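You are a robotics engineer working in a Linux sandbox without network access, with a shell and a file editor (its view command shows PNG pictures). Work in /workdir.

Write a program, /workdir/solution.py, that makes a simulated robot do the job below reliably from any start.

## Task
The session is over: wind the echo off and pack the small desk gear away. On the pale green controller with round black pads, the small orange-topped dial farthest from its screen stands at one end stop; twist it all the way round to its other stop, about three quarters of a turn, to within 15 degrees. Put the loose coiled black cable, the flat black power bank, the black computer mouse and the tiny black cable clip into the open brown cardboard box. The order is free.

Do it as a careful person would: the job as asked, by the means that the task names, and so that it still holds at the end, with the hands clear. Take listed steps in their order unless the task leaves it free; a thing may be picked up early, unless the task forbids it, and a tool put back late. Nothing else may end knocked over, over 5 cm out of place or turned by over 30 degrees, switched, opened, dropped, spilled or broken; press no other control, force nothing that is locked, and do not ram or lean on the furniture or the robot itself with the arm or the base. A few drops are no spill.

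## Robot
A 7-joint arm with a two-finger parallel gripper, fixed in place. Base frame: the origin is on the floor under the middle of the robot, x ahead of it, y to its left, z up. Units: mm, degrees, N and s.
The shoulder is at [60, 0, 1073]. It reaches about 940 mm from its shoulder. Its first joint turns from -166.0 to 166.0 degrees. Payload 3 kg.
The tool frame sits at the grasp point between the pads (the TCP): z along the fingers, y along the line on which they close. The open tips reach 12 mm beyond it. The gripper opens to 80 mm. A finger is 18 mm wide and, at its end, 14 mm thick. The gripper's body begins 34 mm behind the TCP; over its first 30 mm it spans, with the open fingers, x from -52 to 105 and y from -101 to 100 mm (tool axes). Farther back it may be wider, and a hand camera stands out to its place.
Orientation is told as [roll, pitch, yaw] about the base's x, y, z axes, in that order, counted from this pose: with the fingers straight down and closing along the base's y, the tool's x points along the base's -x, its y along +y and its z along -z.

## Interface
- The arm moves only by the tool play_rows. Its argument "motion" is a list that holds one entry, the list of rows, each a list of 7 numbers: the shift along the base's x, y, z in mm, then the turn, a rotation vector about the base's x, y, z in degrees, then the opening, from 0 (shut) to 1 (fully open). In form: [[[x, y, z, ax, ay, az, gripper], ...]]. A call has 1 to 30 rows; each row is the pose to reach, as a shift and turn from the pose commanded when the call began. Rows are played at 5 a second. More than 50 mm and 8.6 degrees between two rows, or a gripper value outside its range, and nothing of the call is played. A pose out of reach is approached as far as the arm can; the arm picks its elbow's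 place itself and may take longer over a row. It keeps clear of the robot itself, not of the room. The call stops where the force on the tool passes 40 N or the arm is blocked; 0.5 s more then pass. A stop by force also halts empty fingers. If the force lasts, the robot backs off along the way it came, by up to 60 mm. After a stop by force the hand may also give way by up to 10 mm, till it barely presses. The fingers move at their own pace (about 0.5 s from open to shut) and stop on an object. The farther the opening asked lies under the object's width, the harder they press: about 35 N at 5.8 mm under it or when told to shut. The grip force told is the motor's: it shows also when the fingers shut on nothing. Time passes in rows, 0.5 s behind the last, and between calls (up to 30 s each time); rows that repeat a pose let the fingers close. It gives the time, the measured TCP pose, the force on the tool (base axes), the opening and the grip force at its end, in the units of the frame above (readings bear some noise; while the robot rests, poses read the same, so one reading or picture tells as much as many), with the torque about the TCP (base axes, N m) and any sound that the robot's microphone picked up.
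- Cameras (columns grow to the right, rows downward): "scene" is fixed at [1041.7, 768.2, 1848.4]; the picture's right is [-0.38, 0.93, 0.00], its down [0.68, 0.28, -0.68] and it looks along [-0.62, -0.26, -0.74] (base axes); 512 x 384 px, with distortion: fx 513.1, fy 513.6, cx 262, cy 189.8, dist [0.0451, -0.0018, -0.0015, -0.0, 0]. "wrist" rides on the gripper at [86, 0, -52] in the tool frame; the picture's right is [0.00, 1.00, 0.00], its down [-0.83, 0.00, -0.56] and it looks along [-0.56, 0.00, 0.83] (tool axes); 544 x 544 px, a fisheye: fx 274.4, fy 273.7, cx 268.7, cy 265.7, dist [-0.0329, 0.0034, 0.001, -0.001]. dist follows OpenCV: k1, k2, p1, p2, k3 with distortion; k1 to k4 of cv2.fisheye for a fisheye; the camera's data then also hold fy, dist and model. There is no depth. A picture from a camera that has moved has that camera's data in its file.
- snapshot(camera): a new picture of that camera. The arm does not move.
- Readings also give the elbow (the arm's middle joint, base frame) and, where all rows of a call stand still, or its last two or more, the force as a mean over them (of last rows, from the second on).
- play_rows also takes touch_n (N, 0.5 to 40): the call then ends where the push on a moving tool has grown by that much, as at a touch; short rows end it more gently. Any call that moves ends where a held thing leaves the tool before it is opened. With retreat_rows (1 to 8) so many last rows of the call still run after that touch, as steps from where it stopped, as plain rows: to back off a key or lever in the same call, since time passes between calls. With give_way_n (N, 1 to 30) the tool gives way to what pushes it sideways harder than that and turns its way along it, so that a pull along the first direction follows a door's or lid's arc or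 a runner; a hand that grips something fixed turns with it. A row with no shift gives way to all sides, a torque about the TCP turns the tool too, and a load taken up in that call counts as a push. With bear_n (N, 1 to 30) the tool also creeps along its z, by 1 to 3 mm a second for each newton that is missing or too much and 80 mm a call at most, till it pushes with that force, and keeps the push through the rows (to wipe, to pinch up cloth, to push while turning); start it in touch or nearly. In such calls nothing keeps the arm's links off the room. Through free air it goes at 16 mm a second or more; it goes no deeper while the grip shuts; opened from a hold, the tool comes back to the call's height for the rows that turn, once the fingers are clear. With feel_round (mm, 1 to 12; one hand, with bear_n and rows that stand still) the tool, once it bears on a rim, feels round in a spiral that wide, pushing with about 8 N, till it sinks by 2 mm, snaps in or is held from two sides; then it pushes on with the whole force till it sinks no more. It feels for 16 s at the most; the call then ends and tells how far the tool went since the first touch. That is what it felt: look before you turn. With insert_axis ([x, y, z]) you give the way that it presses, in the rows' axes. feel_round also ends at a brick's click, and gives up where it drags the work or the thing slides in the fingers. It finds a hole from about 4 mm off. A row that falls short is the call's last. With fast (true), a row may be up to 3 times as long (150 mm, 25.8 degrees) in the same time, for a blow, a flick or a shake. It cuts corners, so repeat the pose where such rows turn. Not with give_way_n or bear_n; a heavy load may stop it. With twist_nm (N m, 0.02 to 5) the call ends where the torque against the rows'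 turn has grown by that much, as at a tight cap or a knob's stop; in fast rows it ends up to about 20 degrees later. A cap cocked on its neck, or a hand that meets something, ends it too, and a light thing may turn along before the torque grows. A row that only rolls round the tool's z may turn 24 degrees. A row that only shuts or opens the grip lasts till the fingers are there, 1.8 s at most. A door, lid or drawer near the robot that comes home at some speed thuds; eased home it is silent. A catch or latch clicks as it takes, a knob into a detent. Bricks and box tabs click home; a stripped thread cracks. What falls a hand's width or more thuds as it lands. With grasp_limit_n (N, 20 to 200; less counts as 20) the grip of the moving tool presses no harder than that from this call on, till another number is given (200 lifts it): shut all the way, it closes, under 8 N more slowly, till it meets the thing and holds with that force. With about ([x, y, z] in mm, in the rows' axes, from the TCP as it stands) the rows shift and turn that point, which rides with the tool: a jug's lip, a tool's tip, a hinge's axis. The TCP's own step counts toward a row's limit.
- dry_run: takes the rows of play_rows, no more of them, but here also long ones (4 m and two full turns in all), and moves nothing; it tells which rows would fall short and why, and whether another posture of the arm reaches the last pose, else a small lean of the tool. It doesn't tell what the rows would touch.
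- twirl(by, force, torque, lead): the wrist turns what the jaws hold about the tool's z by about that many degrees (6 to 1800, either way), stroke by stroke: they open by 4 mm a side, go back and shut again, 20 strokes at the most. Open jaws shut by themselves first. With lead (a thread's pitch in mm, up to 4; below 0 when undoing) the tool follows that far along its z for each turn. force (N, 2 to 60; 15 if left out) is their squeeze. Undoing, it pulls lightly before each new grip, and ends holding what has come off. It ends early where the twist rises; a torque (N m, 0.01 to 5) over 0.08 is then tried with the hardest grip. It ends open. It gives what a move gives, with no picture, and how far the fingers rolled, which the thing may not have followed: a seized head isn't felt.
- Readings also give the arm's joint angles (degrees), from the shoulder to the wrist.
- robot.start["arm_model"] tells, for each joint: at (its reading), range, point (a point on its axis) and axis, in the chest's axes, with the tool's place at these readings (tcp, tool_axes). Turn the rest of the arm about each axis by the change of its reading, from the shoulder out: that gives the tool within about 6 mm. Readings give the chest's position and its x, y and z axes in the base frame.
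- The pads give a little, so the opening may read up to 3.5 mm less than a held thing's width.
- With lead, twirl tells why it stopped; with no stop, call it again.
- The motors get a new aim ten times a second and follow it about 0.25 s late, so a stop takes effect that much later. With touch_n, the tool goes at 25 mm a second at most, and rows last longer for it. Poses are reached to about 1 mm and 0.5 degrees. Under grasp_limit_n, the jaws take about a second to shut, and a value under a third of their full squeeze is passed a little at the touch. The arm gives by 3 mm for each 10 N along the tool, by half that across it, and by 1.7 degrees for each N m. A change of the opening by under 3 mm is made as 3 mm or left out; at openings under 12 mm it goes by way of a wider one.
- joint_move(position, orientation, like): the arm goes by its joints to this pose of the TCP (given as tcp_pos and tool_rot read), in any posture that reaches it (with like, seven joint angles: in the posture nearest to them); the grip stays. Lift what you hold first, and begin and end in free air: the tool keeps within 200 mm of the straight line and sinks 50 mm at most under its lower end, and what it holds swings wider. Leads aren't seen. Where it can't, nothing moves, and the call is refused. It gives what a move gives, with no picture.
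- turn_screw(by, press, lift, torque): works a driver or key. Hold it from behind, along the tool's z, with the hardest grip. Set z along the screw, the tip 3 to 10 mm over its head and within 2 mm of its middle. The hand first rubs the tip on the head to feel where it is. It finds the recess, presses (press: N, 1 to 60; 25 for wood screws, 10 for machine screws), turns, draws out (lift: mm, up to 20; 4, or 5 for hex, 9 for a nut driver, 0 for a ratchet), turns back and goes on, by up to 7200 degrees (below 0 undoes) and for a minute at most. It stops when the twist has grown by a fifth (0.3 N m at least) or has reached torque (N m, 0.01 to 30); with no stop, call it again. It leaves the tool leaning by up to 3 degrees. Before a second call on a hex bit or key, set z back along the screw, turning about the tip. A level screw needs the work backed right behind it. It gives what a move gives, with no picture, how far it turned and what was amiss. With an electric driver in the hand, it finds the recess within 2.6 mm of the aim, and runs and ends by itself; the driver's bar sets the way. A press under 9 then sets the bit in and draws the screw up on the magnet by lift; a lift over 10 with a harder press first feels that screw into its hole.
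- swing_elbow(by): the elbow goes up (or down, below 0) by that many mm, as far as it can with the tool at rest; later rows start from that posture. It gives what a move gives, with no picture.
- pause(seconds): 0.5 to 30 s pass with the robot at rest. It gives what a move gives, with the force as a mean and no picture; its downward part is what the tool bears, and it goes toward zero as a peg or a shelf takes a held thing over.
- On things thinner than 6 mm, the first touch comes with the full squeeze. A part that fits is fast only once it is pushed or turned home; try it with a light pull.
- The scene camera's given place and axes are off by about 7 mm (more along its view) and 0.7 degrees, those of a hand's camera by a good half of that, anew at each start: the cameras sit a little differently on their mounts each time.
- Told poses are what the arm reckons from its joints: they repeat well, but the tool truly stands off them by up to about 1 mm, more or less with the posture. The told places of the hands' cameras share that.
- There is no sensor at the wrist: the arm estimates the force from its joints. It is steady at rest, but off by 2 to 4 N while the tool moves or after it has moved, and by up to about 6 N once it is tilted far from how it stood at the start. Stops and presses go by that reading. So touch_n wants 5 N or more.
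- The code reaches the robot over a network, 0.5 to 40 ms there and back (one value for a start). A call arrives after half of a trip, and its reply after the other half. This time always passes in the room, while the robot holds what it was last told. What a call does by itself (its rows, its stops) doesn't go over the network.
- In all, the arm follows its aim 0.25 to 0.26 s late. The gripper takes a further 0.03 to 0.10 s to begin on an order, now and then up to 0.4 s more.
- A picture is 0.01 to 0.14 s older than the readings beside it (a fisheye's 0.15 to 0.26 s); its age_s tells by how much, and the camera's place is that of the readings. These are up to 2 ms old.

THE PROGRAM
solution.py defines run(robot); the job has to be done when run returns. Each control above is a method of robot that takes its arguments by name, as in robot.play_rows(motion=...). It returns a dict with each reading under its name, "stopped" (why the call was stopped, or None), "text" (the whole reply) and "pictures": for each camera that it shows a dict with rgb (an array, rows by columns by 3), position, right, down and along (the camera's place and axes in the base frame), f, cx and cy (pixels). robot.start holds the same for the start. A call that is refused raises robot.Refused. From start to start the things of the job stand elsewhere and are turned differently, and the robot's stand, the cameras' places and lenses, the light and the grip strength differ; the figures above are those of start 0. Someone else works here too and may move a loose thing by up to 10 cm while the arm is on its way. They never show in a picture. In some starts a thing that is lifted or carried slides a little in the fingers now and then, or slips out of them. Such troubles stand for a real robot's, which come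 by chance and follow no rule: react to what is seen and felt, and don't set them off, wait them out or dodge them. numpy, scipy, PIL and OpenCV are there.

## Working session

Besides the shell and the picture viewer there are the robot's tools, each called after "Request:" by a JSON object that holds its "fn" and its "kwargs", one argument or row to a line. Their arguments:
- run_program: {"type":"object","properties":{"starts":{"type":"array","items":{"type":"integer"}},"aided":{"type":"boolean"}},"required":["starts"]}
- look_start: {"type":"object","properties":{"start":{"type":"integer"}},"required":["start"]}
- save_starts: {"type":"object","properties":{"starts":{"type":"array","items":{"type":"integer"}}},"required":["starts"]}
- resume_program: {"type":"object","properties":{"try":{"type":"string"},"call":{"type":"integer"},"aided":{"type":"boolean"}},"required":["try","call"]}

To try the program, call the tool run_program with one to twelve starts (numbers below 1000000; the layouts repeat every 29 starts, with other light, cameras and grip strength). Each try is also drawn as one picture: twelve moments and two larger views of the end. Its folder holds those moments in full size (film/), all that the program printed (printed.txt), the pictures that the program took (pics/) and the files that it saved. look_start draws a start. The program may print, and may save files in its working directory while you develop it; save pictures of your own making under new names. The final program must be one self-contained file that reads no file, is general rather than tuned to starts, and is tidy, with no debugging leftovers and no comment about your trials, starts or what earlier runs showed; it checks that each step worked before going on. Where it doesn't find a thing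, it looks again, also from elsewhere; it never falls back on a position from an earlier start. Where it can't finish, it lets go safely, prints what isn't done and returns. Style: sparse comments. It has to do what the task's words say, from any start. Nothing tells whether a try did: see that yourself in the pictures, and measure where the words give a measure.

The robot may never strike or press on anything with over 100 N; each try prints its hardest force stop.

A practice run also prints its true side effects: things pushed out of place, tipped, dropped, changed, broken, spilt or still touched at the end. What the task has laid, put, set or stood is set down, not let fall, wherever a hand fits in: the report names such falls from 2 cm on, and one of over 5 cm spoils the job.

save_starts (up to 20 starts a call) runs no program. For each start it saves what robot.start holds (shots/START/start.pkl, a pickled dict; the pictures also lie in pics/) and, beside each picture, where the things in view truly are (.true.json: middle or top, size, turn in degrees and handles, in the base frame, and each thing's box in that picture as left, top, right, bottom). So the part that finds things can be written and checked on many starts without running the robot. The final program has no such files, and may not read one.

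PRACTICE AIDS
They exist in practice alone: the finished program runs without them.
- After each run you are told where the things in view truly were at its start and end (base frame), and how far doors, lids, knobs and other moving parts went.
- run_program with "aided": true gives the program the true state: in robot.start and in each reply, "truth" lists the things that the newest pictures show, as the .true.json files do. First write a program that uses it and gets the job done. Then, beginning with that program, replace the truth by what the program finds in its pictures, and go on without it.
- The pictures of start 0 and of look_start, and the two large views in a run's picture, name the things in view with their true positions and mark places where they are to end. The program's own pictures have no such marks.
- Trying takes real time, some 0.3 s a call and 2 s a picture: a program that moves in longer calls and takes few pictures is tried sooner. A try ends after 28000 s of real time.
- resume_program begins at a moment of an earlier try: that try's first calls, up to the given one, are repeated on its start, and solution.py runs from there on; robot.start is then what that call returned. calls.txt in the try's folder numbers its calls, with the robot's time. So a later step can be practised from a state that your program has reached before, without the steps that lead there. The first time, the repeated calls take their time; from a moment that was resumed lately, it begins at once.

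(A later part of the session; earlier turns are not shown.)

```bash
cd /workdir && ls && wc -l src/* && cat build.py edit.py lg.py
```

```text
build.py
dev_base.py
dev_cam.py
dev_carve.py
dev_e1.py
dev_e2.py
dev_e3.py
dev_lib.py
dev_mouse.py
dev_pack.py
dev_shape.py
dev_sheet.py
dev_t1.py
dev_t2.py
dev_t3.py
dev_t4.py
dev_t5.py
dev_t6.py
dev_t7.py
edit.py
lg.py
pics
runs
shots
solution.py
src
start0
v
   86 src/a_head.py
  148 src/b_hand.py
  165 src/b_view.py
   73 src/c_ctl.py
   96 src/c_dial.py
   80 src/d_shapes.py
  149 src/e_fit.py
  162 src/f_desk.py
  112 src/g_plan.py
  130 src/h_pack.py
   18 src/y_run.py
   34 src/z_dev.py
 1253 total
import glob,sys
final='final' in sys.argv
out=[]
for f in sorted(glob.glob('/workdir/src/*.py')):
    if final and f.endswith('z_dev.py'): continue
    t=open(f).read()
    if final: t=''.join(l for l in t.splitlines(True) if not l.rstrip().endswith('# DEV'))
    out.append(t)
s=''.join(out).rstrip()+'\n'
compile(s,'solution.py','exec')
open('/workdir/solution.py','w').write(s)
print(len(s.splitlines()),'lines')
def sub(f,a,b):
    f='/workdir/src/'+f; s=open(f).read(); assert s.count(a)==1,(f,a,s.count(a)); open(f,'w').write(s.replace(a,b))
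def between(f,a,b,new):
    f='/workdir/src/'+f; s=open(f).read(); assert s.count(a)==1,(f,a,s.count(a)); i=s.index(a); j=s.index(b,i+1) if b else len(s); open(f,'w').write(s[:i]+new+s[j:])
import sys,re
# compact log: lg.py run [from pattern] [mv]
t=open(sys.argv[1]+'/dev.txt').read().splitlines()
pat=sys.argv[2] if len(sys.argv)>2 else 'grasp'; mv='mv' in sys.argv[3:]
i=next((k for k,l in enumerate(t) if re.search(pat,l)),0); look=''
for l in t[i:]:
    if l.startswith('  look'): look=l.split()[1]; continue
    if l.startswith('  mv'):
        if not (mv or 'STOP' in l or l.rstrip().endswith("']")): continue
        l=re.sub(r'^  mv ([\d.]+) \[[^\]]*\]',r'  mv \1',l); l=re.sub(r' j7 [-\d.]+','',l)
    else:
        l=re.sub(r' at \[[^\]]*\]','',l) if 'ERR' in l else l; l=look+' '+l; l=l.replace('true tilt','tt').replace('score ','s').replace('seen ','v').replace('power ','').replace('cable clip','clip').replace('foot ','')
    print(l.replace(', ',',')[:170])
```

```bash
cd /workdir && cat src/a_head.py src/b_hand.py src/b_view.py
```

```text
"""Winds the echo dial of the pad controller off and packs the small desk gear into the box."""
from itertools import product

import cv2
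import numpy as np
from scipy import ndimage
from scipy.optimize import least_squares
from scipy.spatial import ConvexHull
from scipy.spatial.transform import Rotation

UP = np.array([0.0, 0.0, 1.0])
DESK = 740.0
SHOULDER = np.array([60.0, 0.0, 1073.0])
FINGERS_DOWN = np.diag([-1.0, 1.0, -1.0])
CAMERA_AT = np.array([86.0, 0.0, -52.0])

# The controller in its own frame: x along its rows, y toward the dials.
PADS = np.array([(x + 50.0 * k, y) for x, y in ((-111.8, -58.4), (-86.8, -12.4), (-111.8, 33.6)) for k in range(5)])
DIALS = np.array([(28.1 + 31.0 * k, 89.6) for k in range(4)])
SCREEN = np.array([-60.0, 88.0])
PAD_Z, PAD_RADIUS = DESK + 22.5, 20.0
DIAL_Z, DIAL_RADIUS = DESK + 36.0, 5.8


class Trouble(Exception):
    """A step that could not be done."""


def wrap(angle, period=360.0):
    return (angle + period / 2) % period - period / 2


def unit(angle):
    a = np.radians(angle)
    return np.stack([np.cos(a), np.sin(a)], -1)


def bearing(v):
    return np.degrees(np.arctan2(v[..., 1], v[..., 0]))


def turn(axis, angle):
    return Rotation.from_euler(axis, angle, degrees=True).as_matrix()


def spin(rotvec):
    return Rotation.from_rotvec(rotvec, degrees=True).as_matrix()


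def at_height(xy, z):
    xy = np.asarray(xy, float)[..., :2]
    return np.concatenate([xy, np.broadcast_to(z, xy.shape[:-1])[..., None]], -1)


class Pose:
    def __init__(self, p, R):
        self.p, self.R = np.array(p, float), np.array(R, float)

    @staticmethod
    def flat(xy, yaw, z=DESK):
        return Pose([xy[0], xy[1], z], turn('z', yaw))

    def __call__(self, points):
        return np.asarray(points, float) @ self.R.T + self.p

    def __matmul__(self, other):
        return Pose(self(other.p), self.R @ other.R)

    def inverse(self):
        return Pose(-self.p @ self.R, self.R.T)

    def moved(self, shift):
        return Pose(self.p + shift, self.R)

    def lifted_to(self, z):
        return Pose([self.p[0], self.p[1], z], self.R)

    @property
    def yaw(self):
        return bearing(self.R[:, 1]) - 90.0

    @property
    def tilt(self):
        return np.degrees(np.arccos(min(1.0, abs(self.R[2, 2]))))


# ---------------------------------------------------------------- the arm

TIP, PALM = 12.7, 33.5
TRAVEL_Z = DESK + 125.0


def hand_blocks(opening):
    """Convex pieces of the two fingers, in the tool frame."""
    levels = [(TIP, 0.0, 14.5, 9.0), (-7.0, 0.0, 16.0, 9.0), (-22.5, 8.0, 26.5, 10.5), (-PALM, 0.0, 26.5, 10.5)]
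    return [np.array([(x * w, side * (opening / 2 + y), z) for z, y0, y1, w in pair for y in (y0, y1) for x in (-1, 1)])
            for side in (-1, 1) for pair in zip(levels, levels[1:])]


def sheet(xs, ys, z, spacing=7.0):
    xs, ys = (np.linspace(a, b, int(np.ceil((b - a) / spacing)) + 1) for a, b in (xs, ys))
    return np.array([(x, y, z) for x in xs for y in ys])


def finger_points(opening):
    levels = [(TIP, 0.0, 14.5), (3.0, 0.0, 15.0), (-7.0, 0.0, 16.0), (-12.0, 5.0, 19.5), (-17.0, 9.0, 23.0), (-22.5, 12.0, 26.5)]
    half = np.vstack([sheet((-9.5, 9.5), (opening / 2 + y0, opening / 2 + y1), z) for z, y0, y1 in levels])
    return np.vstack([half, half * [1, -1, 1]])


BODY_POINTS = np.vstack([
    sheet((-24, 24), (-101, 101), -PALM), sheet((-32, 32), (-103, 103), -55.0, 12.0),
    sheet((62, 105), (-22, 22), -PALM), sheet((24, 62), (-15, 15), -48.0), sheet((-52, -24), (-20, 20), -36.0),
    sheet((-55, 55), (-60, 60), -95.0, 14.0)])


def hand_pose(p, yaw, pitch=0.0, roll=0.0):
    return Pose(p, Rotation.from_euler('xyz', [roll, pitch, yaw], degrees=True).as_matrix() @ FINGERS_DOWN)


def stretch(p, fingers):
    """How far the wrist has to be from the shoulder; the arm manages about 715 mm."""
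    d = p - 207.0 * fingers - SHOULDER
    along = (d * fingers).sum(-1)
    return np.hypot(np.sqrt(np.maximum((d * d).sum(-1) - along ** 2, 0)) - 88.0, along)


def wrist_points(pose):
    """The underside of the arm's wrist, which hangs low behind a leaning hand."""
    fingers = pose.R[:, 2]
    back = pose.p - 207.0 * fingers
    inward = SHOULDER - back - (SHOULDER - back) @ fingers * fingers
    centres = np.array([back + 70 * fingers, back, back + 88 * inward / np.linalg.norm(inward)])
    dome = np.vstack([at_height(r * unit(np.arange(0, 360, 15)), -np.sqrt(62 ** 2 - r * r)) for r in (0, 12, 24, 36, 48, 58)])
    return (centres[:, None] + dome).reshape(-1, 3)


def twist(p, yaw):
    """The turn of the last joint from the middle of its range; it manages about 160 degrees either way."""
    return wrap(yaw - bearing(p - SHOULDER) - 45.0)


def within_reach(pose):
    """The pose, drawn toward the robot as far as it has to be."""
    inward = -at_height(unit(bearing(pose.p - SHOULDER)), 0.0)
    while stretch(pose.p, pose.R[:, 2]) > 705 and np.linalg.norm((pose.p - SHOULDER)[:2]) > 400:
        pose = pose.moved(5 * inward)
    return pose


def camera_over(xy, yaw, z):
    """The upright hand pose that puts the camera over xy."""
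    p = at_height(np.asarray(xy)[:2] + CAMERA_AT[0] * unit(yaw), z)
    now = twist(p, yaw)
    return within_reach(hand_pose(p, yaw + np.clip(now, -150, 150) - now))


def pose_terms(pose):
    """Position, lean and yaw, the yaw unwrapped so that the last joint stays in its range."""
    axis = np.cross(-UP, pose.R[:, 2])
    lean = axis / (np.linalg.norm(axis) + 1e-12) * pose.tilt
    yaw = Pose(pose.p, spin(-lean) @ pose.R).yaw
    return np.r_[pose.p, lean[:2], bearing(pose.p - SHOULDER) + 45.0 + twist(pose.p, yaw)]


def path(start, goal, step, turn_step):
    a, b = pose_terms(start), pose_terms(goal)
    ends = [(bearing(q[:2] - SHOULDER[:2]), np.linalg.norm(q[:2] - SHOULDER[:2])) for q in (a, b)]
    swing = abs(ends[1][0] - ends[0][0])
    length = np.linalg.norm(b[:3] - a[:3]) * (1 + swing / 400 if swing > 40 else 1)
    n = int(np.ceil(max(length / step, np.linalg.norm(b[3:] - a[3:]) / turn_step, 1)))
    poses = []
    for share in np.arange(1, n + 1) / n:
        q = a + share * (b - a)
        if swing > 40:
            azimuth, radius = np.array(ends[0]) + share * (np.array(ends[1]) - ends[0])
            q[:2] = SHOULDER[:2] + radius * unit(azimuth)
        poses.append(Pose(q[:3], spin([q[3], q[4], 0.0]) @ turn('z', q[5]) @ FINGERS_DOWN))
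    return poses


class Arm:
    def __init__(self, robot):
        self.robot, self.mount = robot, np.zeros(6)
        self.note(robot.start)
        self.aim, self.opening = self.tool, 80.0

    def note(self, reply):
        roll, pitch, yaw = reply['tool_rot']
        self.tool = hand_pose(reply['tcp_pos'], yaw, pitch, roll)
        self.width, self.stopped = reply['width'], reply['stopped']
        self.force = np.array(reply.get('mean force', reply['ft_force']))
        self.reply = reply  # DEV

    def play(self, poses, **options):
        """Plays the poses as rows; False where the arm was stopped or fell short."""
        for first in range(0, len(poses), 20):
            chunk = poses[first:first + 20]
            rows = [[*(pose.p - self.aim.p), *Rotation.from_matrix(pose.R @ self.aim.R.T).as_rotvec(degrees=True),
                     self.opening / 80.0] for pose in chunk]
            self.note(self.robot.play_rows(motion=[np.array(rows).tolist()], **options))
            self.aim = chunk[-1]
            dev_move(self, options)  # DEV
            if self.stopped:
                self.aim = self.tool
                return False
        return np.linalg.norm(self.tool.p - self.aim.p) < 6.0

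    def move(self, goal, step=40.0, turn_step=8.0, rest=0, **options):
        return self.play(path(self.aim, goal, step, turn_step) + [goal] * rest, **options)

    def travel(self, goal, step=40.0, rest=2):
        """Up, across and down, clear of all that stands on the desk."""
        level = max(min(self.aim.p[2], goal.p[2]), TRAVEL_Z - 20 + 0.5 * max(self.aim.tilt, goal.tilt))
        stops = [self.aim] + [pose.lifted_to(level) for pose in (self.aim, goal) if pose.p[2] < level - 1] + [goal]
        return self.play([pose for a, b in zip(stops, stops[1:]) for pose in path(a, b, step, 8.0)] + [goal] * rest)

    def set_fingers(self, opening, force=200):
        self.opening = float(np.clip(opening, 0, 80))
        self.play([self.aim] * (7 if self.opening == 0 else 3), grasp_limit_n=force)

    def look(self, camera='wrist'):
        reply = self.robot.snapshot(camera=camera)
        dev_look(self, reply)  # DEV
        picture = reply['pictures'][camera]
        return View(picture, self.mount, self.tool, self.width) if camera == 'wrist' else View(picture)

    def look_from(self, pose):
        for _ in range(2):
            if self.travel(pose):
                break
        return self.look()


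# ---------------------------------------------------------------- pictures

class View:
    """A picture with its camera; mount corrects the told place and axes."""

    def __init__(self, picture, mount=None, tool=None, opening=80.0):
        self.rgb = picture['rgb'].astype(np.float32)
        self.fisheye = picture['model'] == 'fisheye'
        self.focal = np.array([picture['f'], picture['fy']])
        self.centre = np.array([picture['cx'], picture['cy']])
        self.dist = np.array(picture['dist'], float)
        u, _, vt = np.linalg.svd(np.array([picture[k] for k in ('right', 'down', 'along')], float).T)
        self.told = Pose(picture['position'], u @ vt)
        self.tool, self.opening = tool, opening
        self.remount(np.zeros(6) if mount is None else mount)
        logs = np.log(cv2.GaussianBlur(self.rgb, (0, 0), 0.7) + 6.0)
        self.light = logs.mean(-1)
        self.warm = cv2.GaussianBlur(logs[..., 0] - logs[..., 2], (0, 0), 0.6)
        self.cool = -self.warm
        # Pale desk and brown card are alike in tone; black plastic is far lower.
        self.tone = logs[..., 0] + 0.5 * np.clip(self.warm - 0.15, 0, 1)
        self.rough = ndimage.gaussian_gradient_magnitude(self.light, 0.8)
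        self.valid = self._clear_of_hand()

    def remount(self, mount):
        self.camera = self.told @ Pose(mount[:3], spin(mount[3:]))
        self.eye = self.camera.p

    def pixels(self, points):
        x, y, z = np.moveaxis((points - self.eye) @ self.camera.R, -1, 0)
        d = self.dist
        if self.fisheye:
            r = np.hypot(x, y) + 1e-9
            t = np.minimum(np.arctan2(r, z), 1.6)
            s = t * t
            k = t * (1 + s * (d[0] + s * (d[1] + s * (d[2] + s * d[3])))) / r
            u, v = x * k, y * k
        else:
            z = np.maximum(z, 1.0)
            x, y = x / z, y / z
            s = np.minimum(x * x + y * y, 1.5)
            k = 1 + s * (d[0] + s * (d[1] + s * d[4]))
            u = x * k + 2 * d[2] * x * y + d[3] * (s + 2 * x * x)
            v = y * k + d[2] * (s + 2 * y * y) + 2 * d[3] * x * y
        return np.stack([u, v], -1) * self.focal + self.centre

    def cast(self, points, z):
        """Where the lines of sight through these points meet the level z."""
        ray = points - self.eye
        return self.eye + ray * ((z - self.eye[2]) / np.minimum(ray[..., 2:], -1.0))

    def sample(self, points, *layers):
        uv = self.pixels(points).astype(np.float32)
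        flat = uv.reshape(-1, uv.shape[-2], 2) if uv.ndim > 1 else uv.reshape(1, 1, 2)
        out = [cv2.remap(getattr(self, name), flat, None, cv2.INTER_LINEAR).reshape(uv.shape[:-1]) for name in layers]
        return out if len(out) > 1 else out[0]

    def _clear_of_hand(self):
        h, w = self.light.shape
        mask = np.zeros((h, w), np.uint8)
        mask[2:-2, 2:-2] = 1
        if self.fisheye:
            rows, cols = np.mgrid[:h, :w]
            mask[np.hypot(cols - self.centre[0], rows - self.centre[1]) > 0.985 * self.focal[0]] = 0
        if self.fisheye and self.tool is not None:
            hand = np.zeros((h, w), np.uint8)
            for block in hand_blocks(self.opening):
                uv = self.pixels(self.tool(block)).astype(np.float32)
                cv2.fillConvexPoly(hand, np.round(cv2.convexHull(uv)).astype(np.int32), 1)
            edge = self.pixels(self.tool([(22.0, y, -33.0) for y in np.linspace(-160, 160, 33)]))
            cv2.fillPoly(hand, [np.round(np.vstack([edge, [(w, h), (0, h)]])).astype(np.int32)], 1)
            mask[cv2.dilate(hand, np.ones((9, 9), np.uint8)) > 0] = 0
        return mask.astype(np.float32)


class Grid:
    """A level patch of the room, as an array."""

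    def __init__(self, centre, half, step):
        self.step = step
        half = np.broadcast_to(half, 2)
        self.origin = np.asarray(centre, float)[:2] - half
        nx, ny = (2 * half / step).astype(int) + 1
        self.shape = (ny, nx)
        self.xy = self.origin + step * np.stack(np.meshgrid(np.arange(nx), np.arange(ny)), -1)

    def index(self, points):
        return (np.asarray(points)[..., :2] - self.origin) / self.step

    def read(self, layer, points):
        i = np.rint(self.index(points)).astype(int)
        return layer[np.clip(i[..., 1], 0, self.shape[0] - 1), np.clip(i[..., 0], 0, self.shape[1] - 1)]

    def fill(self, *point_sets):
        mask = np.zeros(self.shape, np.uint8)
        for points in point_sets:
            hull = cv2.convexHull(self.index(points).astype(np.float32))
            cv2.fillConvexPoly(mask, np.round(hull * 16).astype(np.int32), 1, shift=4)
        return mask > 0

    def grow(self, layer, radius):
        return cv2.dilate(layer.astype(np.float32), disc(radius / self.step)).astype(layer.dtype)

    def build(self, heights, parts):
        """Raises the heights to the tops of these convex parts."""
        for part in parts:
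            mask = self.fill(part)
            planes = ConvexHull(part).equations
            planes = planes[planes[:, 2] > 0.05]
            top = (-(self.xy[mask] @ planes[:, :2].T + planes[:, 3]) / planes[:, 2]).min(1)
            heights[mask] = np.maximum(heights[mask], np.clip(top, part[:, 2].mean(), part[:, 2].max()))


def disc(radius):
    n = int(np.ceil(radius))
    return (np.hypot(*np.mgrid[-n:n + 1, -n:n + 1]) <= radius + 0.01).astype(np.uint8)


def peaks(score, radius, floor, most):
    rows, cols = np.nonzero((score >= cv2.dilate(score, disc(radius))) & (score > floor))
    order = np.argsort(-score[rows, cols])[:most]
    return rows[order], cols[order]


def find_edges(view, points, normals, reach, layer, sign=1.0):
    """For each point, how far along its normal the layer steps up, and by how much."""
    pixel = np.median(np.linalg.norm(points - view.eye, axis=1)) / view.focal[0]
    step = pixel / 2
    n = int(reach / step) + 5
    offsets = np.arange(-n, n + 1) * step
    along = np.cross(normals, UP)
    lines = points[:, None] + offsets[:, None] * normals[:, None]
    profile, valid = view.sample(np.stack([lines + k * pixel * along[:, None] for k in (-1, 0, 1)]), layer, 'valid')
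    profile, valid = sign * profile.mean(0), valid.min(0) > 0.99
    slope, plain = (ndimage.gaussian_filter1d(p, 1.6, axis=1, order=1, mode='nearest') for p in (profile, np.exp(profile)))
    slope[~ndimage.minimum_filter1d(valid, 9, axis=1)] = 0
    k = np.arange(len(points))
    i = 3 + np.argmax((slope * np.exp(-0.5 * (offsets / reach) ** 2))[:, 3:-3], axis=1)
    height = np.maximum(slope[k, i], 0) * 7
    # The logarithm picks the edge; the plain brightness places it without bias.
    i = i - 1 + np.argmax(plain[k[:, None], i[:, None] + np.arange(-1, 3)], axis=1)
    a, b, c = plain[k, i - 1], plain[k, i], plain[k, i + 1]
    shift = np.clip(0.5 * (a - c) / np.minimum(a - 2 * b + c, -1e-9), -1, 1)
    return offsets[i] + shift * step, height, valid[:, n - 4:n + 5].all(1)


def find_circle(view, centre, radius, reach, layer, sign):
    """The middle of a level disc near centre, or None."""
    centre = np.array(centre, float)
    normals = at_height(unit(np.arange(0, 360, 9.0)), 0.0)
    design = np.c_[normals[:, :2], np.ones(len(normals))]
    for span in (reach, reach / 2, reach / 3):
        offset, height, seen = find_edges(view, centre + radius * normals, normals, span, layer, sign)
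        if seen.mean() < 0.95 or np.median(height) < 0.08:
            return None
        weight = np.ones(len(normals))
        for _ in range(5):
            x = np.linalg.lstsq(design * weight[:, None], offset * weight, rcond=None)[0]
            miss = design @ x - offset
            weight = 1 / np.hypot(1, miss / (0.03 * radius + 0.1))
        centre[:2] += x[:2]
    good = np.median(abs(miss)) < 0.04 * radius + 0.15 and abs(x[2]) < 0.1 * radius + 1
    return centre if good else None
```

```bash
cd /workdir && cat src/c_ctl.py src/c_dial.py src/d_shapes.py
```

```text
# ---------------------------------------------------------------- the controller

def find_controller(view, centre=(350.0, 150.0), half=800.0):
    """The controller's pose, from its dark round pads and its pale blue screen; or None."""
    grid = Grid(centre, half, 2.5)
    light, warm, valid = view.sample(at_height(grid.xy, PAD_Z), 'light', 'warm', 'valid')
    inner = np.pad(disc(6.5), 3).astype(np.float32)
    ring = (disc(10) - np.pad(disc(8.7), 1)).astype(np.float32)
    pad = cv2.filter2D(light, -1, ring / ring.sum() - inner / inner.sum())
    pad *= cv2.erode(valid, disc(10))
    spots = grid.xy[peaks(pad, 8, 0.15, 400)]
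    pad = np.clip(pad, -0.3, 0.5)
    gaps = spots[None] - spots[:, None]
    best, best_score = None, 0.0
    screen = SCREEN + np.array([(x, y) for x in range(-55, 56, 10) for y in (-4, 3, 9)])
    for i, j in zip(*np.nonzero(abs(np.linalg.norm(gaps, axis=-1) - 100) < 7)):
        R = turn('z', bearing(gaps[i, j]))[:2, :2]
        origins = spots[i] - PADS @ R.T
        scores = grid.read(pad, origins[:, None] + PADS @ R.T).sum(1)
        for origin, score in zip(origins[scores > 2.0], scores[scores > 2.0]):
            lit, dark = origin + screen @ R.T, origin + PADS @ R.T
            blue = np.median(grid.read(warm, dark)) - np.median(grid.read(warm, lit))
            glows = grid.read(light, lit) - np.median(grid.read(light, dark)) > 0.7
            score += 5 * glows.mean()
            if glows.mean() > 0.6 and blue > -0.05 and score > best_score:
                best, best_score = (origin, R), score
    if best is None:
        return None
    model = PADS @ best[1].T + best[0]
    apart = np.linalg.norm(model[:, None] - spots, axis=-1)
    near = apart.min(1) < 12
    if near.sum() < 8:
        return None
    a, b = PADS[near], spots[apart.argmin(1)[near]]
    cross = (a - a.mean(0)).T @ (b - b.mean(0))
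    yaw = np.degrees(np.arctan2(cross[0, 1] - cross[1, 0], np.trace(cross)))
    return Pose.flat(b.mean(0) - turn('z', yaw)[:2, :2] @ a.mean(0), yaw, 0.0)


def calibrate(views, guess):
    """The hand camera's mount and the controller's pose, from several views of the pads."""
    marks = at_height(PADS, PAD_Z)
    sightings = []
    for view in views:
        pose = find_controller(view, guess.p, 260.0)
        if pose is None or np.linalg.norm(pose.p - guess.p) > 25:
            pose = guess
        found = [(k, find_circle(view, p, PAD_RADIUS, 4.5, 'light', 1)) for k, p in enumerate(pose(marks))]
        found = [(k, view.pixels(p)) for k, p in found if p is not None]
        if len(found) >= 5:
            sightings.append((view, marks[[k for k, _ in found]], np.array([uv for _, uv in found])))
    if len(sightings) < 3:
        return None

    def misses(x):
        pose = Pose.flat(x[6:8], x[8], x[9])
        out = [x[:3] / 6.0, x[3:6] / 0.6, x[9:10] / 0.4]
        for (view, points, uv), slack in zip(sightings, x[10:].reshape(-1, 6)):
            view.remount(x[:6] + slack)
            off = (view.pixels(pose(points)) - uv).ravel() / 0.3
            out += [off / (1 + (off / 2) ** 2) ** 0.25, slack[:3] / 0.3, slack[3:] / 0.05]
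        return np.concatenate(out)

    start = np.r_[np.zeros(6), guess.p[:2], guess.yaw, 0.0, np.zeros(6 * len(sightings))]
    fit = least_squares(misses, start, method='lm')
    for view in views:
        view.remount(fit.x[:6])
    if np.median(abs(fit.fun)) > 2.5:
        return None
    dev_print('cal', np.round(fit.x[:10], 2).tolist(), [len(s[1]) for s in sightings], np.round(np.median(abs(fit.fun)), 2), np.round(fit.x[10:].reshape(-1, 6)[:, :3].std(0), 2))  # DEV
    return fit.x[:6], Pose.flat(fit.x[6:8], fit.x[8], 0.0)


def seek_controller(arm, pictures):
    for view in (View(pictures['wrist'], None, arm.tool), View(pictures['scene'])):
        pose = find_controller(view)
        if pose is not None:
            return pose
    for spot in sweep(bearing(arm.tool.p - SHOULDER)):
        pose = find_controller(arm.look_from(spot)) or find_controller(arm.look('scene'))
        if pose is not None:
            return pose
    raise Trouble('the controller was not found')


def sweep(azimuth):
    """High places to look from, on an arc round the robot, the nearest first."""
    bearings = sorted(np.arange(-60, 121, 30), key=lambda a: abs(a - azimuth))
    return [hand_pose(at_height(SHOULDER[:2] + 520 * unit(a), DESK + 340), a) for a in bearings]


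def calibrate_camera(arm, guess):
    """Looks at the controller from several sides; sets the camera's mount and gives the controller's pose."""
    for _ in range(3):
        azimuth = bearing(guess.p - SHOULDER)
        guess = find_controller(arm.look_from(camera_over(guess.p[:2] - 70 * unit(azimuth), azimuth, DESK + 240))) or guess
        middle, views = guess([-10.0, -5.0, PAD_Z]), []
        for yaw, pitch, distance in ((-80, 0, 140), (-10, 22, 190), (55, 0, 130), (120, 0, 190), (185, 15, 140)):
            pose = hand_pose(middle, azimuth + yaw, pitch)
            views.append(arm.look_from(pose.moved(-pose.R @ [20.0, 0.0, distance])))
        result = calibrate(views, guess)
        if result is not None:
            arm.mount = result[0]
            return result[1]
        arm.travel(arm.aim.lifted_to(DESK + 300))
        guess = seek_controller(arm, {name: arm.robot.snapshot(camera=name)['pictures'][name] for name in ('wrist', 'scene')})
    raise Trouble('the hand camera could not be calibrated on the controller')


def read_dial(view, controller):
    """The middle of the dial farthest from the screen, and its pointer's bearing on the controller; or None."""
    farthest = DIALS[np.argmax(np.linalg.norm(DIALS - SCREEN, axis=1))]
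    centre = find_circle(view, controller(at_height(farthest, DIAL_Z)), DIAL_RADIUS, 3.5, 'cool', 1)
    if centre is None:
        return None
    angles = np.arange(0, 360, 2.0)
    spokes = at_height(unit(angles + controller.yaw), 0.0)
    white = view.sample(centre + np.arange(3.4, 5.1, 0.4)[:, None, None] * spokes, 'cool').mean(0)
    white = ndimage.gaussian_filter1d(white, 3, mode='wrap') - ndimage.median_filter(white, 45, mode='wrap')
    dev_print('dial', np.round(centre, 1), angles[np.argmax(white)], round(float(white.max()), 2), np.round(controller(at_height(farthest, DIAL_Z)), 1))  # DEV
    return (centre, angles[np.argmax(white)]) if white.max() > 0.08 else None


def inspect_dial(arm, controller, yaw):
    """Reads the dial from close above, from another side if need be; gives the controller's pose too."""
    for aside in (0, -30, 30, -60):
        spot = controller(at_height(DIALS[-1], 0.0))[:2] - 15 * unit(yaw + aside)
        view = arm.look_from(camera_over(spot, yaw + aside, DESK + 115))
        reading = read_dial(view, controller)
        if reading is not None:
            return controller, *reading
        high = arm.look_from(camera_over(controller.p[:2] - 60 * unit(yaw), yaw, DESK + 240))
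        controller = find_controller(high) or controller
    raise Trouble('the dial could not be read')


def wind_dial(arm, controller):
    """Turns the dial in strokes that keep the fingers away from its neighbour."""
    travel, stroke, overrun = 270.0, 93.0, 8.0
    spot = controller(at_height(DIALS[-1], 0.0))
    square = min((controller.yaw, controller.yaw + 180), key=lambda yaw: abs(twist(spot, yaw)))
    facing = controller.yaw + 90
    controller, centre, pointer = inspect_dial(arm, controller, facing)
    # The scale is open toward the player: the pointer's side tells which stop it stands at.
    sense = 1 if np.cos(np.radians(pointer)) > 0 else -1
    first, left = pointer, travel
    for _ in range(4):
        count = int(np.ceil((left + overrun) / stroke))
        arc = (left + overrun) / count
        grip = at_height(centre, DIAL_Z - 10 + TIP)
        begin, end = (hand_pose(grip, square + sense * side * arc / 2) for side in (-1, 1))
        arm.opening = 25.0
        if arm.travel(begin.lifted_to(grip[2] + 22), rest=1) and arm.move(begin, 5.0, rest=1, touch_n=7):
            for k in range(count):
                arm.set_fingers(0, force=20)
                turned = 10 < arm.width < 22 and arm.move(end, turn_step=6.0, rest=1, twist_nm=0.5)
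                arm.set_fingers(25)
                if not turned or (k < count - 1 and not arm.move(begin, rest=1)):
                    break
        arm.move(arm.aim.lifted_to(TRAVEL_Z - 20), 20.0)
        arm.opening = 80.0
        controller, centre, pointer = inspect_dial(arm, controller, facing)
        left = travel - ((sense * (pointer - first) + 45) % 360 - 45)
        if left < 7:
            return
    if left > 12:
        raise Trouble(f'the dial is {left:.0f} degrees short of its stop')


# ---------------------------------------------------------------- the things

def block(xs, ys, zs, bevel=0.0):
    corners = np.array([(x, y, z) for x in xs for y in ys for z in zs], float)
    if not bevel:
        return corners
    inward = np.sign(corners.mean(0) - corners) * bevel
    return np.vstack([corners + inward * share for share in np.vstack([1 - np.eye(3), (1 - 0.707 * (1 - np.eye(3)))])])


def mouse_body():
    sections = [(-53, 2.5, 5.5), (-51, 10.3, 11.5), (-48, 16.7, 16.8), (-44, 20.9, 23.7), (-36, 26.4, 33), (-28, 29.4, 37.5),
                (-20, 30.6, 40.3), (-12, 31.1, 41.5), (-4, 30.6, 41), (4, 29.7, 39.4), (20, 28, 34), (36, 26.2, 26.1),
                (44, 23.8, 21.6), (49, 20.7, 18), (52, 13.6, 13.4), (53, 4.5, 8.3)]
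    a = np.radians([0, 3, 10, 20, 32, 45, 60, 75, 90])
    arch = [(side * x, z) for x, z in zip(abs(np.cos(a)) ** 0.96, np.sin(a) ** 0.5) for side in (-1, 1)]
    return np.array([(w * x, y, h * z) for y, w, h in sections for x, z in arch])


def cable_parts():
    section = [(25.3, 3.5), (25.3, 9), (28.5, 12.6), (32.3, 12.6), (35.7, 9), (35.7, 3.5), (32.3, 0), (28.5, 0)]
    rings = [np.array([(*(RING + r * unit(a)), z) for r, z in section]) for a in np.arange(0, 361, 22.5)]
    return [np.vstack(pair) for pair in zip(rings, rings[1:])] + [
        block((-26, -14), (-38, -24.5), (0, 14), 2.0),
        block((12, 32), (10.3, 13.7), (1.5, 5)), block((12, 32), (-13.7, -10.3), (1.5, 5)),
        block((31.5, 55.5), (5.8, 18), (0, 7.5)), block((31.5, 55.5), (-16.3, -7.8), (0, 6))]


def around(angle):
    return at_height(unit(angle), 0.0)


class Shape:
    """Convex parts in a thing's own frame, whose origin is under its middle.

    rests are the turns in which it can lie; grips are (point, closing axis, width, cost);
    tips are heights of the fingertips over its foot, with their costs.
    """

    def __init__(self, name, parts, middle, rests=((0, 0, 0),), grips=(), tips=(), extra=(), period=360, layer='tone'):
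        self.name, self.parts, self.middle = name, parts, np.array(middle, float)
        self.rests, self.grips, self.tips, self.period, self.layer = rests, grips, tips, period, layer
        self.solid = parts + list(extra)
        points = np.vstack(self.solid)
        self.hull = points[ConvexHull(points).vertices]
        self.radius = np.linalg.norm(self.hull - self.middle, axis=1).max()

    def resting(self, xy, yaw, rest=(0, 0, 0), z=DESK):
        R = turn('z', yaw) @ spin(rest)
        return Pose([*(np.asarray(xy)[:2] - (R @ self.middle)[:2]), z - (self.hull @ R[2]).min()], R)


RING, RING_RADIUS = np.array([-20.0, 0.0]), 30.5
BOX_HALF, BOX_INNER = np.array([100.0, 65.0]), np.array([97.0, 62.0])
FLOOR, RIM = DESK + 3.0, DESK + 62.0
BOX_WALLS = [block((97 * side, 100 * side), (-65, 65), (0, 62)) for side in (-1, 1)] + \
            [block((-100, 100), (62 * side, 65 * side), (0, 62)) for side in (-1, 1)] + [block((-100, 100), (-65, 65), (0, 3))]
CONTROLLER = [block((-152, 152), (-152, 152), (DESK, PAD_Z + 1)), block((15, 135), (78, 102), (DESK, DIAL_Z))]
HIGH_TIPS = ((12, 0), (9, 2), (15, 3), (18, 8))

BOX = Shape('box', [block((-99.8, 99.8), (-65, 65), (0, 61.5))], (0, 0, 31), period=180, layer='cool')
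MOUSE = Shape('mouse', [mouse_body()], (0, -6, 17), rests=((0, 0, 0), (0, 180, 0), (0, 100, 0), (0, -100, 0)),
              grips=[((0, y, 17), around(0), 62, abs(y + 10) / 2) for y in (-10, -4, -16, 4)] + [((0, -10, 20), UP, 42, 0)],
              tips=HIGH_TIPS)
BANK = Shape('power bank', [block((-24.8, 24.8), (-65, 65), (0, 26), 4.0)], (0, 0, 13), ((0, 0, 0), (0, 90, 0)),
             grips=[((0, y, 13), axis, width, abs(y)) for y in (0, -6, 6, -14, 14, -25, 25)
                    for axis, width in ((around(0), 50), (UP, 26))],
             tips=HIGH_TIPS, period=180)
CLIP = Shape('cable clip', [block((-11, 11), (-8, 8), (0, 11.8), 3.5), block((3.4, 8.8), (-6.6, 6.6), (6, 22.5), 1.0)], (1, 0, 8),
             rests=((0, 0, 0), (90, 0, 0), (-90, 0, 0), (0, 90, 0), (0, -135, 0)),
             grips=[((1, 0, 8), around(a), 16 if a == 90 else 24, min(abs(a - 90), 12 + abs(wrap(a, 180))) / 4)
                    for a in range(0, 180, 10)] + [((3, 0, 11), UP, 23, 5)],
             tips=((5, 0), (8, 4), (11, 14), (14, 25)))
CABLE = Shape('cable', cable_parts(), (-11, 0, 6), rests=((0, 0, 0), (180, 0, 0)),
              grips=[((*(RING + RING_RADIUS * unit(a)), 6), around(a), 10, abs(abs(a) - 60) / 25)
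                     for a in (*range(55, 181, 15), *range(-175, -124, 15), -55)],
              tips=((3, 0), (5, 4)), extra=[block((55, 66), (6, 18), (1, 6)), block((55, 63), (-16, -8), (1, 5))])
GEAR = (MOUSE, BANK, CLIP, CABLE)
```

```bash
cd /workdir && cat src/e_fit.py src/f_desk.py
```

```text
# ---------------------------------------------------------------- fitting shapes to pictures

def outline(view, parts, z, spacing):
    """Points of the parts that lie on their outline as seen, with its outward normals on the level z."""
    rims, hulls = [], []
    for part in parts:
        flat = view.cast(part, z)[:, :2]
        order = cv2.convexHull(flat.astype(np.float32), returnPoints=False)[:, 0]
        order = np.r_[order, order[0]]
        edges = np.diff(flat[order], axis=0)
        lengths = np.linalg.norm(edges, axis=1) + 1e-9
        normals = np.c_[edges[:, 1], -edges[:, 0]] / lengths[:, None]
        run = np.r_[0, np.cumsum(lengths)]
        at = np.arange(spacing / 2, run[-1], spacing)
        k = np.searchsorted(run, at) - 1
        share = ((at - run[k]) / lengths[k])[:, None]
        rims.append((part[order[k]] * (1 - share) + part[order[k + 1]] * share, normals[k]))
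        hulls.append((normals, (normals * flat[order[:-1]]).sum(1)))
    points, normals = (np.vstack(column) for column in zip(*rims))
    beyond = view.cast(points, z)[:, :2] + 1.2 * normals
    bare = np.all([(beyond @ n.T - c).max(1) > 0 for n, c in hulls], axis=0)
    return points[bare], at_height(normals[bare], 0.0)


def covered(view, points, bodies, margin):
    """Which of the points are seen on or within margin of one of the bodies."""
    hidden = np.zeros(len(points), bool)
    for body in bodies:
        z = min(body[:, 2].min(), points[:, 2].min())
        planes = ConvexHull(view.cast(body, z)[:, :2]).equations
        hidden |= (view.cast(points, z)[:, :2] @ planes[:, :2].T + planes[:, 2]).max(1) < margin
    return hidden


class Fit:
    """A pose with the share of its outline that the pictures bear out, and how much of it they show."""

    def __init__(self, pose, score, seen):
        self.pose, self.score, self.seen = pose, score, seen
        self.rating = score * min(1.0, seen / 0.6)


def best_fit(fits):
    return max(fits, key=lambda fit: fit.rating, default=Fit(None, 0.0, 0.0))


ON_DESK = (30, 30, 0.01, 0.01, 0.01, 30)
TUMBLED = (30, 30, 8, 10, 10, 30)


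def fit_shape(views, shape, pose, freedom=ON_DESK, frame=np.eye(3), reaches=(9, 6, 4, 3, 2.5, 2.5), hide=None):
    """Moves the pose onto the edges in the views; freedom is its spread along and about the frame's axes."""
    first, x = pose, np.zeros(7)
    pivot = first(shape.middle)
    spread = np.r_[freedom, 0.4]
    spacing = np.clip(shape.radius / 18, 1.5, 4.0)

    def posed(x):
        R = spin(frame @ x[3:6])
        return Pose(pivot + frame @ x[:3] + R @ (first.p - pivot), R @ first.R)

    for reach in reaches:
        rows, gaps, weights, shown = [], [], [], 0.0
        for view in views:
            points, normals = outline(view, [pose(part) for part in shape.parts], pose(shape.middle)[2], spacing)
            z = pose(shape.middle)[2]
            flat = view.cast(points, z)
            pixel = np.linalg.norm(pose(shape.middle) - view.eye) / view.focal[0]
            gap, height, seen = find_edges(view, flat, normals, reach * max(pixel, 0.6), shape.layer)
            if hide is not None:
                seen &= ~hide(view, points)
            own = pose.inverse()(points)
            slopes = [((view.cast(posed(x + 0.1 * d)(own), z) - flat) * normals).sum(1) / 0.1 for d in np.eye(7)[:6]]
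            rows.append((np.c_[np.array(slopes).T, np.full(len(gap), pixel)] / pixel)[seen])
            gaps.append((gap / pixel - x[6])[seen])
            weights.append(np.clip((height[seen] - 0.1) / 0.25, 0, 1))
            shown += seen.mean()
        if shown < 0.15:
            return Fit(pose, 0.0, 0.0)
        rows, gaps, weights = np.vstack(rows), np.concatenate(gaps), np.concatenate(weights)
        miss = gaps
        for _ in range(4):
            w = weights / (1 + (miss / (0.4 * reach)) ** 2) ** 2
            step = np.linalg.solve(rows.T @ (rows * w[:, None]) + np.diag(spread ** -2.0),
                                   rows.T @ (w * gaps) - x / spread ** 2)
            miss = gaps - rows @ step
        x = x + step
        pose = posed(x)
    return Fit(pose, float((weights * np.exp(-0.5 * (miss / 1.3) ** 2)).mean()), shown)


def desk_look(view):
    """The desk's tone and warmth in this view: those of its plain, pale parts."""
    usable = view.valid > 0
    plain = abs(view.light - cv2.blur(view.light, (9, 9))) < 0.03
    pale = usable & plain & (view.light > np.percentile(view.light[usable], 65))
    pale &= view.warm < np.percentile(view.warm[pale], 20) + 0.3
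    return np.median(view.tone[pale]), np.median(view.warm[pale])


def likeness(view, shape, points):
    """How much the picture at these points has the shape's colour, 0 to 1, and where it shows them."""
    tone, warm, valid = view.sample(points, 'tone', 'warm', 'valid')
    desk_tone, desk_warm = desk_look(view)
    if shape is BOX:
        return np.clip((warm - desk_warm - 0.2) / 0.25, 0, 1), valid > 0.99
    return np.clip((desk_tone - tone - 0.45) / 0.5, 0, 1), valid > 0.99


def propose(view, shape, centre, half, rest=(0, 0, 0), z=DESK, most=4, hide=None):
    """Poses on the level z within half of centre whose outlines enclose the shape's colour."""
    step, tile = (1.5 if shape is CLIP else 4.0 if shape is BOX else 2.5), 45.0
    band = 2 if shape is CABLE else 3
    reach = int((1.5 * shape.radius + 12) / step)
    grid = Grid(centre, np.asarray(half) + (reach + 2) * step + 2 * tile, step)
    level = z + shape.middle[2]
    colour, valid = likeness(view, shape, at_height(grid.xy, level))
    if hide is not None:
        valid &= ~hide(view, at_height(grid.xy, level).reshape(-1, 3)).reshape(grid.shape)
    colour = np.where(valid, colour, 0.5).astype(np.float32)
    n, found = int(tile / step), []
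    counts = np.ceil(np.broadcast_to(half, 2) / tile / 2 - 0.5).astype(int)
    for dx, dy in np.ndindex(*(2 * counts + 1)):
        col, row = np.rint(grid.index(np.asarray(centre)[:2] + 2 * tile * (np.array([dx, dy]) - counts))).astype(int)
        patch = colour[row - n - reach:row + n + reach + 1, col - n - reach:col + n + reach + 1]
        if patch.max() < 0.8 or patch.min() > 0.2:
            continue
        local = Grid(grid.xy[row, col], reach * step + 0.01, step)
        yaws = np.arange(0, shape.period, 30 if shape is CLIP else 10)
        scores = []
        for yaw in yaws:
            pose = shape.resting(grid.xy[row, col], yaw, rest, z)
            inside = local.fill(*[view.cast(pose(part), level) for part in shape.parts]).astype(np.uint8)
            around = cv2.dilate(inside, disc(band)) - inside
            rim = inside - cv2.erode(inside, disc(band))
            kernel = 0.5 * inside / inside.sum() + 0.5 * rim / rim.sum() - around / around.sum()
            scores.append(cv2.matchTemplate(patch, kernel.astype(np.float32), cv2.TM_CCORR))
        top, which = np.max(scores, 0), np.argmax(scores, 0)
        for r, c in zip(*peaks(top, 4, 0.3, 2)):
            found.append((top[r, c], grid.xy[row - n + r, col - n + c], yaws[which[r, c]]))
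    found.sort(key=lambda f: -f[0])
    poses, taken = [], []
    for _, xy, yaw in found:
        if len(taken) < most and all(np.linalg.norm(xy - other) > 0.4 * shape.radius for other in taken):
            taken.append(xy)
            poses += [shape.resting(xy, yaw + half_turn, rest, z) for half_turn in range(0, shape.period, 180)]
    return poses


# ---------------------------------------------------------------- the desk

SURE, LIKELY = 0.55, 0.42


def patches(mask):
    return cv2.connectedComponents(mask.astype(np.uint8), connectivity=4)[1]


def large(grid, mask, width, area=15000):
    """The mask without its small patches and its parts under this width."""
    labels = patches(cv2.morphologyEx(mask.astype(np.uint8), cv2.MORPH_OPEN, disc(width / 2 / grid.step)))
    return (labels > 0) & (np.bincount(labels.ravel())[labels] * grid.step ** 2 > area)


def bare_desk(view, grid):
    tone, warm, rough, valid = view.sample(at_height(grid.xy, DESK), 'tone', 'warm', 'rough', 'valid')
    desk_tone, desk_warm = desk_look(view)
    return large(grid, (tone > desk_tone - 0.9) & (abs(warm - desk_warm) < 0.27) & (rough < 0.055) & (valid > 0.99), 8.0)


def shifted(shape, a, b):
    """How far the thing's outermost points lie apart in two poses."""
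    return np.linalg.norm(a(shape.hull)[:, None] - b(shape.hull), axis=-1).min(1).max()


class Desk:
    """Where the box and the gear are, and how high the rest of the desk is built up."""

    def __init__(self, arm, controller):
        self.arm, self.controller = arm, controller
        self.poses, self.seen_in_box = {}, set()

    def inside(self, shape, pose=None):
        pose = pose or self.poses.get(shape)
        if pose is None or shape is BOX or BOX not in self.poses:
            return False
        middle = pose(shape.middle)
        return middle[2] < RIM and (abs(self.poses[BOX].inverse()(middle)[:2]) < BOX_INNER).all()

    def stowed(self, shape):
        return self.inside(shape) and self.poses[shape](shape.hull)[:, 2].max() < RIM + 2

    def hider(self, shape, inside=False, held=False):
        """A test for the points at which a view cannot show the shape's outline."""
        bodies = [pose(other.hull) for other, pose in self.poses.items()
                  if other is not shape and not (other is BOX and (inside or held))]

        def hidden(view, points):
            out = covered(view, points, bodies, 2.5)
            if inside:
                out |= ~covered(view, points, [self.poses[BOX](block((-97, 97), (-62, 62), (62, 62)))], -2.0)
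            return out
        return hidden

    def search(self, views, shape, centre, half, rests=((0, 0, 0),), inside=False):
        hide = self.hider(shape, inside)
        poses = [pose for view, rest in product(views, rests)
                 for pose in propose(view, shape, centre, half, rest, FLOOR if inside else DESK,
                                     hide=hide if inside else lambda v, p: hide(v, p) | ~self.grid.read(self.top, p))]
        poses = [pose for pose in poses if self.inside(shape, pose) == inside and self.grid.read(self.top, pose.p)]
        fit = best_fit(fit_shape(views, shape, pose, hide=hide) for pose in poses)
        dev_err('search', shape, fit)  # DEV
        return fit

    def follow(self, view, shape):
        """The thing's fit at its known place, or within a hand's width of it if that is clearly better."""
        pose, inside = self.poses[shape], self.inside(shape)
        fit = fit_shape([view], shape, pose, TUMBLED if inside else ON_DESK, hide=self.hider(shape, inside))
        dev_err('follow', shape, fit)  # DEV
        if fit.rating < 0.7:
            other = self.search([view], shape, pose(shape.middle), 130.0, shape.rests, inside)
            if other.rating > fit.rating + 0.1:
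                return other
        return fit

    def update(self, view, target):
        """Follows the target and what lies round it; False where the target is gone."""
        centre = self.poses[target].p
        for shape in [s for s in (BOX,) + GEAR if s in self.poses and (s is target or not self.inside(s))]:
            pose = self.poses[shape]
            shown = view.sample(pose(shape.hull), 'valid').mean()
            if shape is target or (shown > 0.6 and np.linalg.norm(pose.p - centre) < 130 + shape.radius):
                fit = self.follow(view, shape)
                if fit.rating > LIKELY and (shape is target or shifted(shape, pose, fit.pose) > 5):
                    self.set_pose(shape, fit.pose)
                elif fit.rating <= LIKELY and shape is target:
                    return False
        return True

    def set_pose(self, shape, pose):
        if shape is BOX and BOX in self.poses:
            old = self.poses[BOX]
            pose = Pose.flat(pose.p, old.yaw + wrap(pose.yaw - old.yaw, 180))
            for other in list(filter(self.inside, GEAR)):
                self.poses[other] = pose @ old.inverse() @ self.poses[other]
        self.poses[shape] = pose

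    def outline_top(self, views, centre, near):
        """Marks the bare desk that comes within near of centre, and the whole top that it spans."""
        self.grid = grid = Grid(centre, 600.0, 2.0)
        labels = patches(np.any([bare_desk(view, grid) for view in views], 0))
        self.bare = np.isin(labels, labels[np.linalg.norm(grid.xy - centre[:2], axis=-1) < near]) & (labels > 0)
        self.top = grid.fill(np.vstack([grid.xy[self.bare], centre[:2]])) & ~grid.fill(self.controller(CONTROLLER[0]))

    def chart(self, views):
        """Takes large dark things on the desk as tall, narrow ones as cords, and the rest as low."""
        grid = self.grid
        under = np.all([grid.grow(grid.fill(*[view.cast(pose(shape.hull), DESK) for shape, pose in self.poses.items()]), 12.0)
                        | (view.sample(at_height(grid.xy, DESK), 'valid') < 0.99) for view in views], 0)
        colours = [likeness(view, MOUSE, at_height(grid.xy, DESK)) for view in views]
        dark = np.all([(colour > 0.5) | ~valid for colour, valid in colours], 0)
        spots = grid.xy[self.top]
        behind = grid.fill(np.vstack([spots, SHOULDER[:2] + 4 * (spots - SHOULDER[:2])]))
        other = behind & ~self.bare & ~(under & self.top) & ~grid.grow(grid.fill(self.controller(CONTROLLER[0])), 10.0)
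        tall = other & grid.grow(large(grid, other & (dark | ~self.top), 24.0), 16.0)
        self.heights = (DESK + np.select([tall, large(grid, other, 20.0, 0), other], [76.0, 15.0, 3.4])).astype(np.float32)
        grid.build(self.heights, [self.controller(part) for part in CONTROLLER])

    def relief(self, without=None):
        heights = self.heights.copy()
        for shape, pose in self.poses.items():
            if shape is not without:
                self.grid.build(heights, [pose(part) for part in (BOX_WALLS if shape is BOX else shape.solid)])
        return heights

    def find_box(self):
        """Looks along the desk, beside the controller first, till the box is seen; gives that view."""
        if BOX in self.poses:
            bearings = bearing(self.poses[BOX].p - SHOULDER) + np.array([0, 15, -15])
        else:
            bearings = bearing(self.controller.p - SHOULDER) + np.array([40, 60, 20, -40, 85, -65])
        for azimuth in bearings:
            view = self.arm.look_from(camera_over(SHOULDER[:2] + 480 * unit(azimuth), azimuth, DESK + 280))
            centre = SHOULDER[:2] + 580 * unit(azimuth)
            self.outline_top([view], centre, 250.0)
            fit = self.search([view], BOX, centre, 220.0)
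            if fit.rating > LIKELY:
                self.set_pose(BOX, fit.pose)
                return view
        raise Trouble('the box was not found')

    def survey(self):
        """Finds the box and all gear outside it, looking from more places while something is missing."""
        self.poses = {shape: pose for shape, pose in self.poses.items() if shape is BOX or self.inside(shape)}
        views = [self.find_box()]
        box = self.poses[BOX].p
        azimuth = bearing(box - SHOULDER)
        for radius, aside in ((690, 15), (620, 32), (740, 4)):
            views += [self.arm.look_from(camera_over(SHOULDER[:2] + radius * unit(azimuth + aside * side),
                                                     azimuth - 75 * side, DESK + 250)) for side in (-1, 1)]
            self.outline_top(views, box, 200.0)
            for tumbled, shape in product((False, True), (MOUSE, BANK, CABLE, CLIP)):
                if shape not in self.poses:
                    fit = self.search(views, shape, box[:2] + 120 * unit(azimuth), 360.0, shape.rests[1:] if tumbled else shape.rests[:1])
                    if fit.rating > (LIKELY if shape is CABLE else SURE):
                        self.poses[shape] = fit.pose
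            if all(shape in self.poses for shape in GEAR):
                break
        self.chart(views)
```

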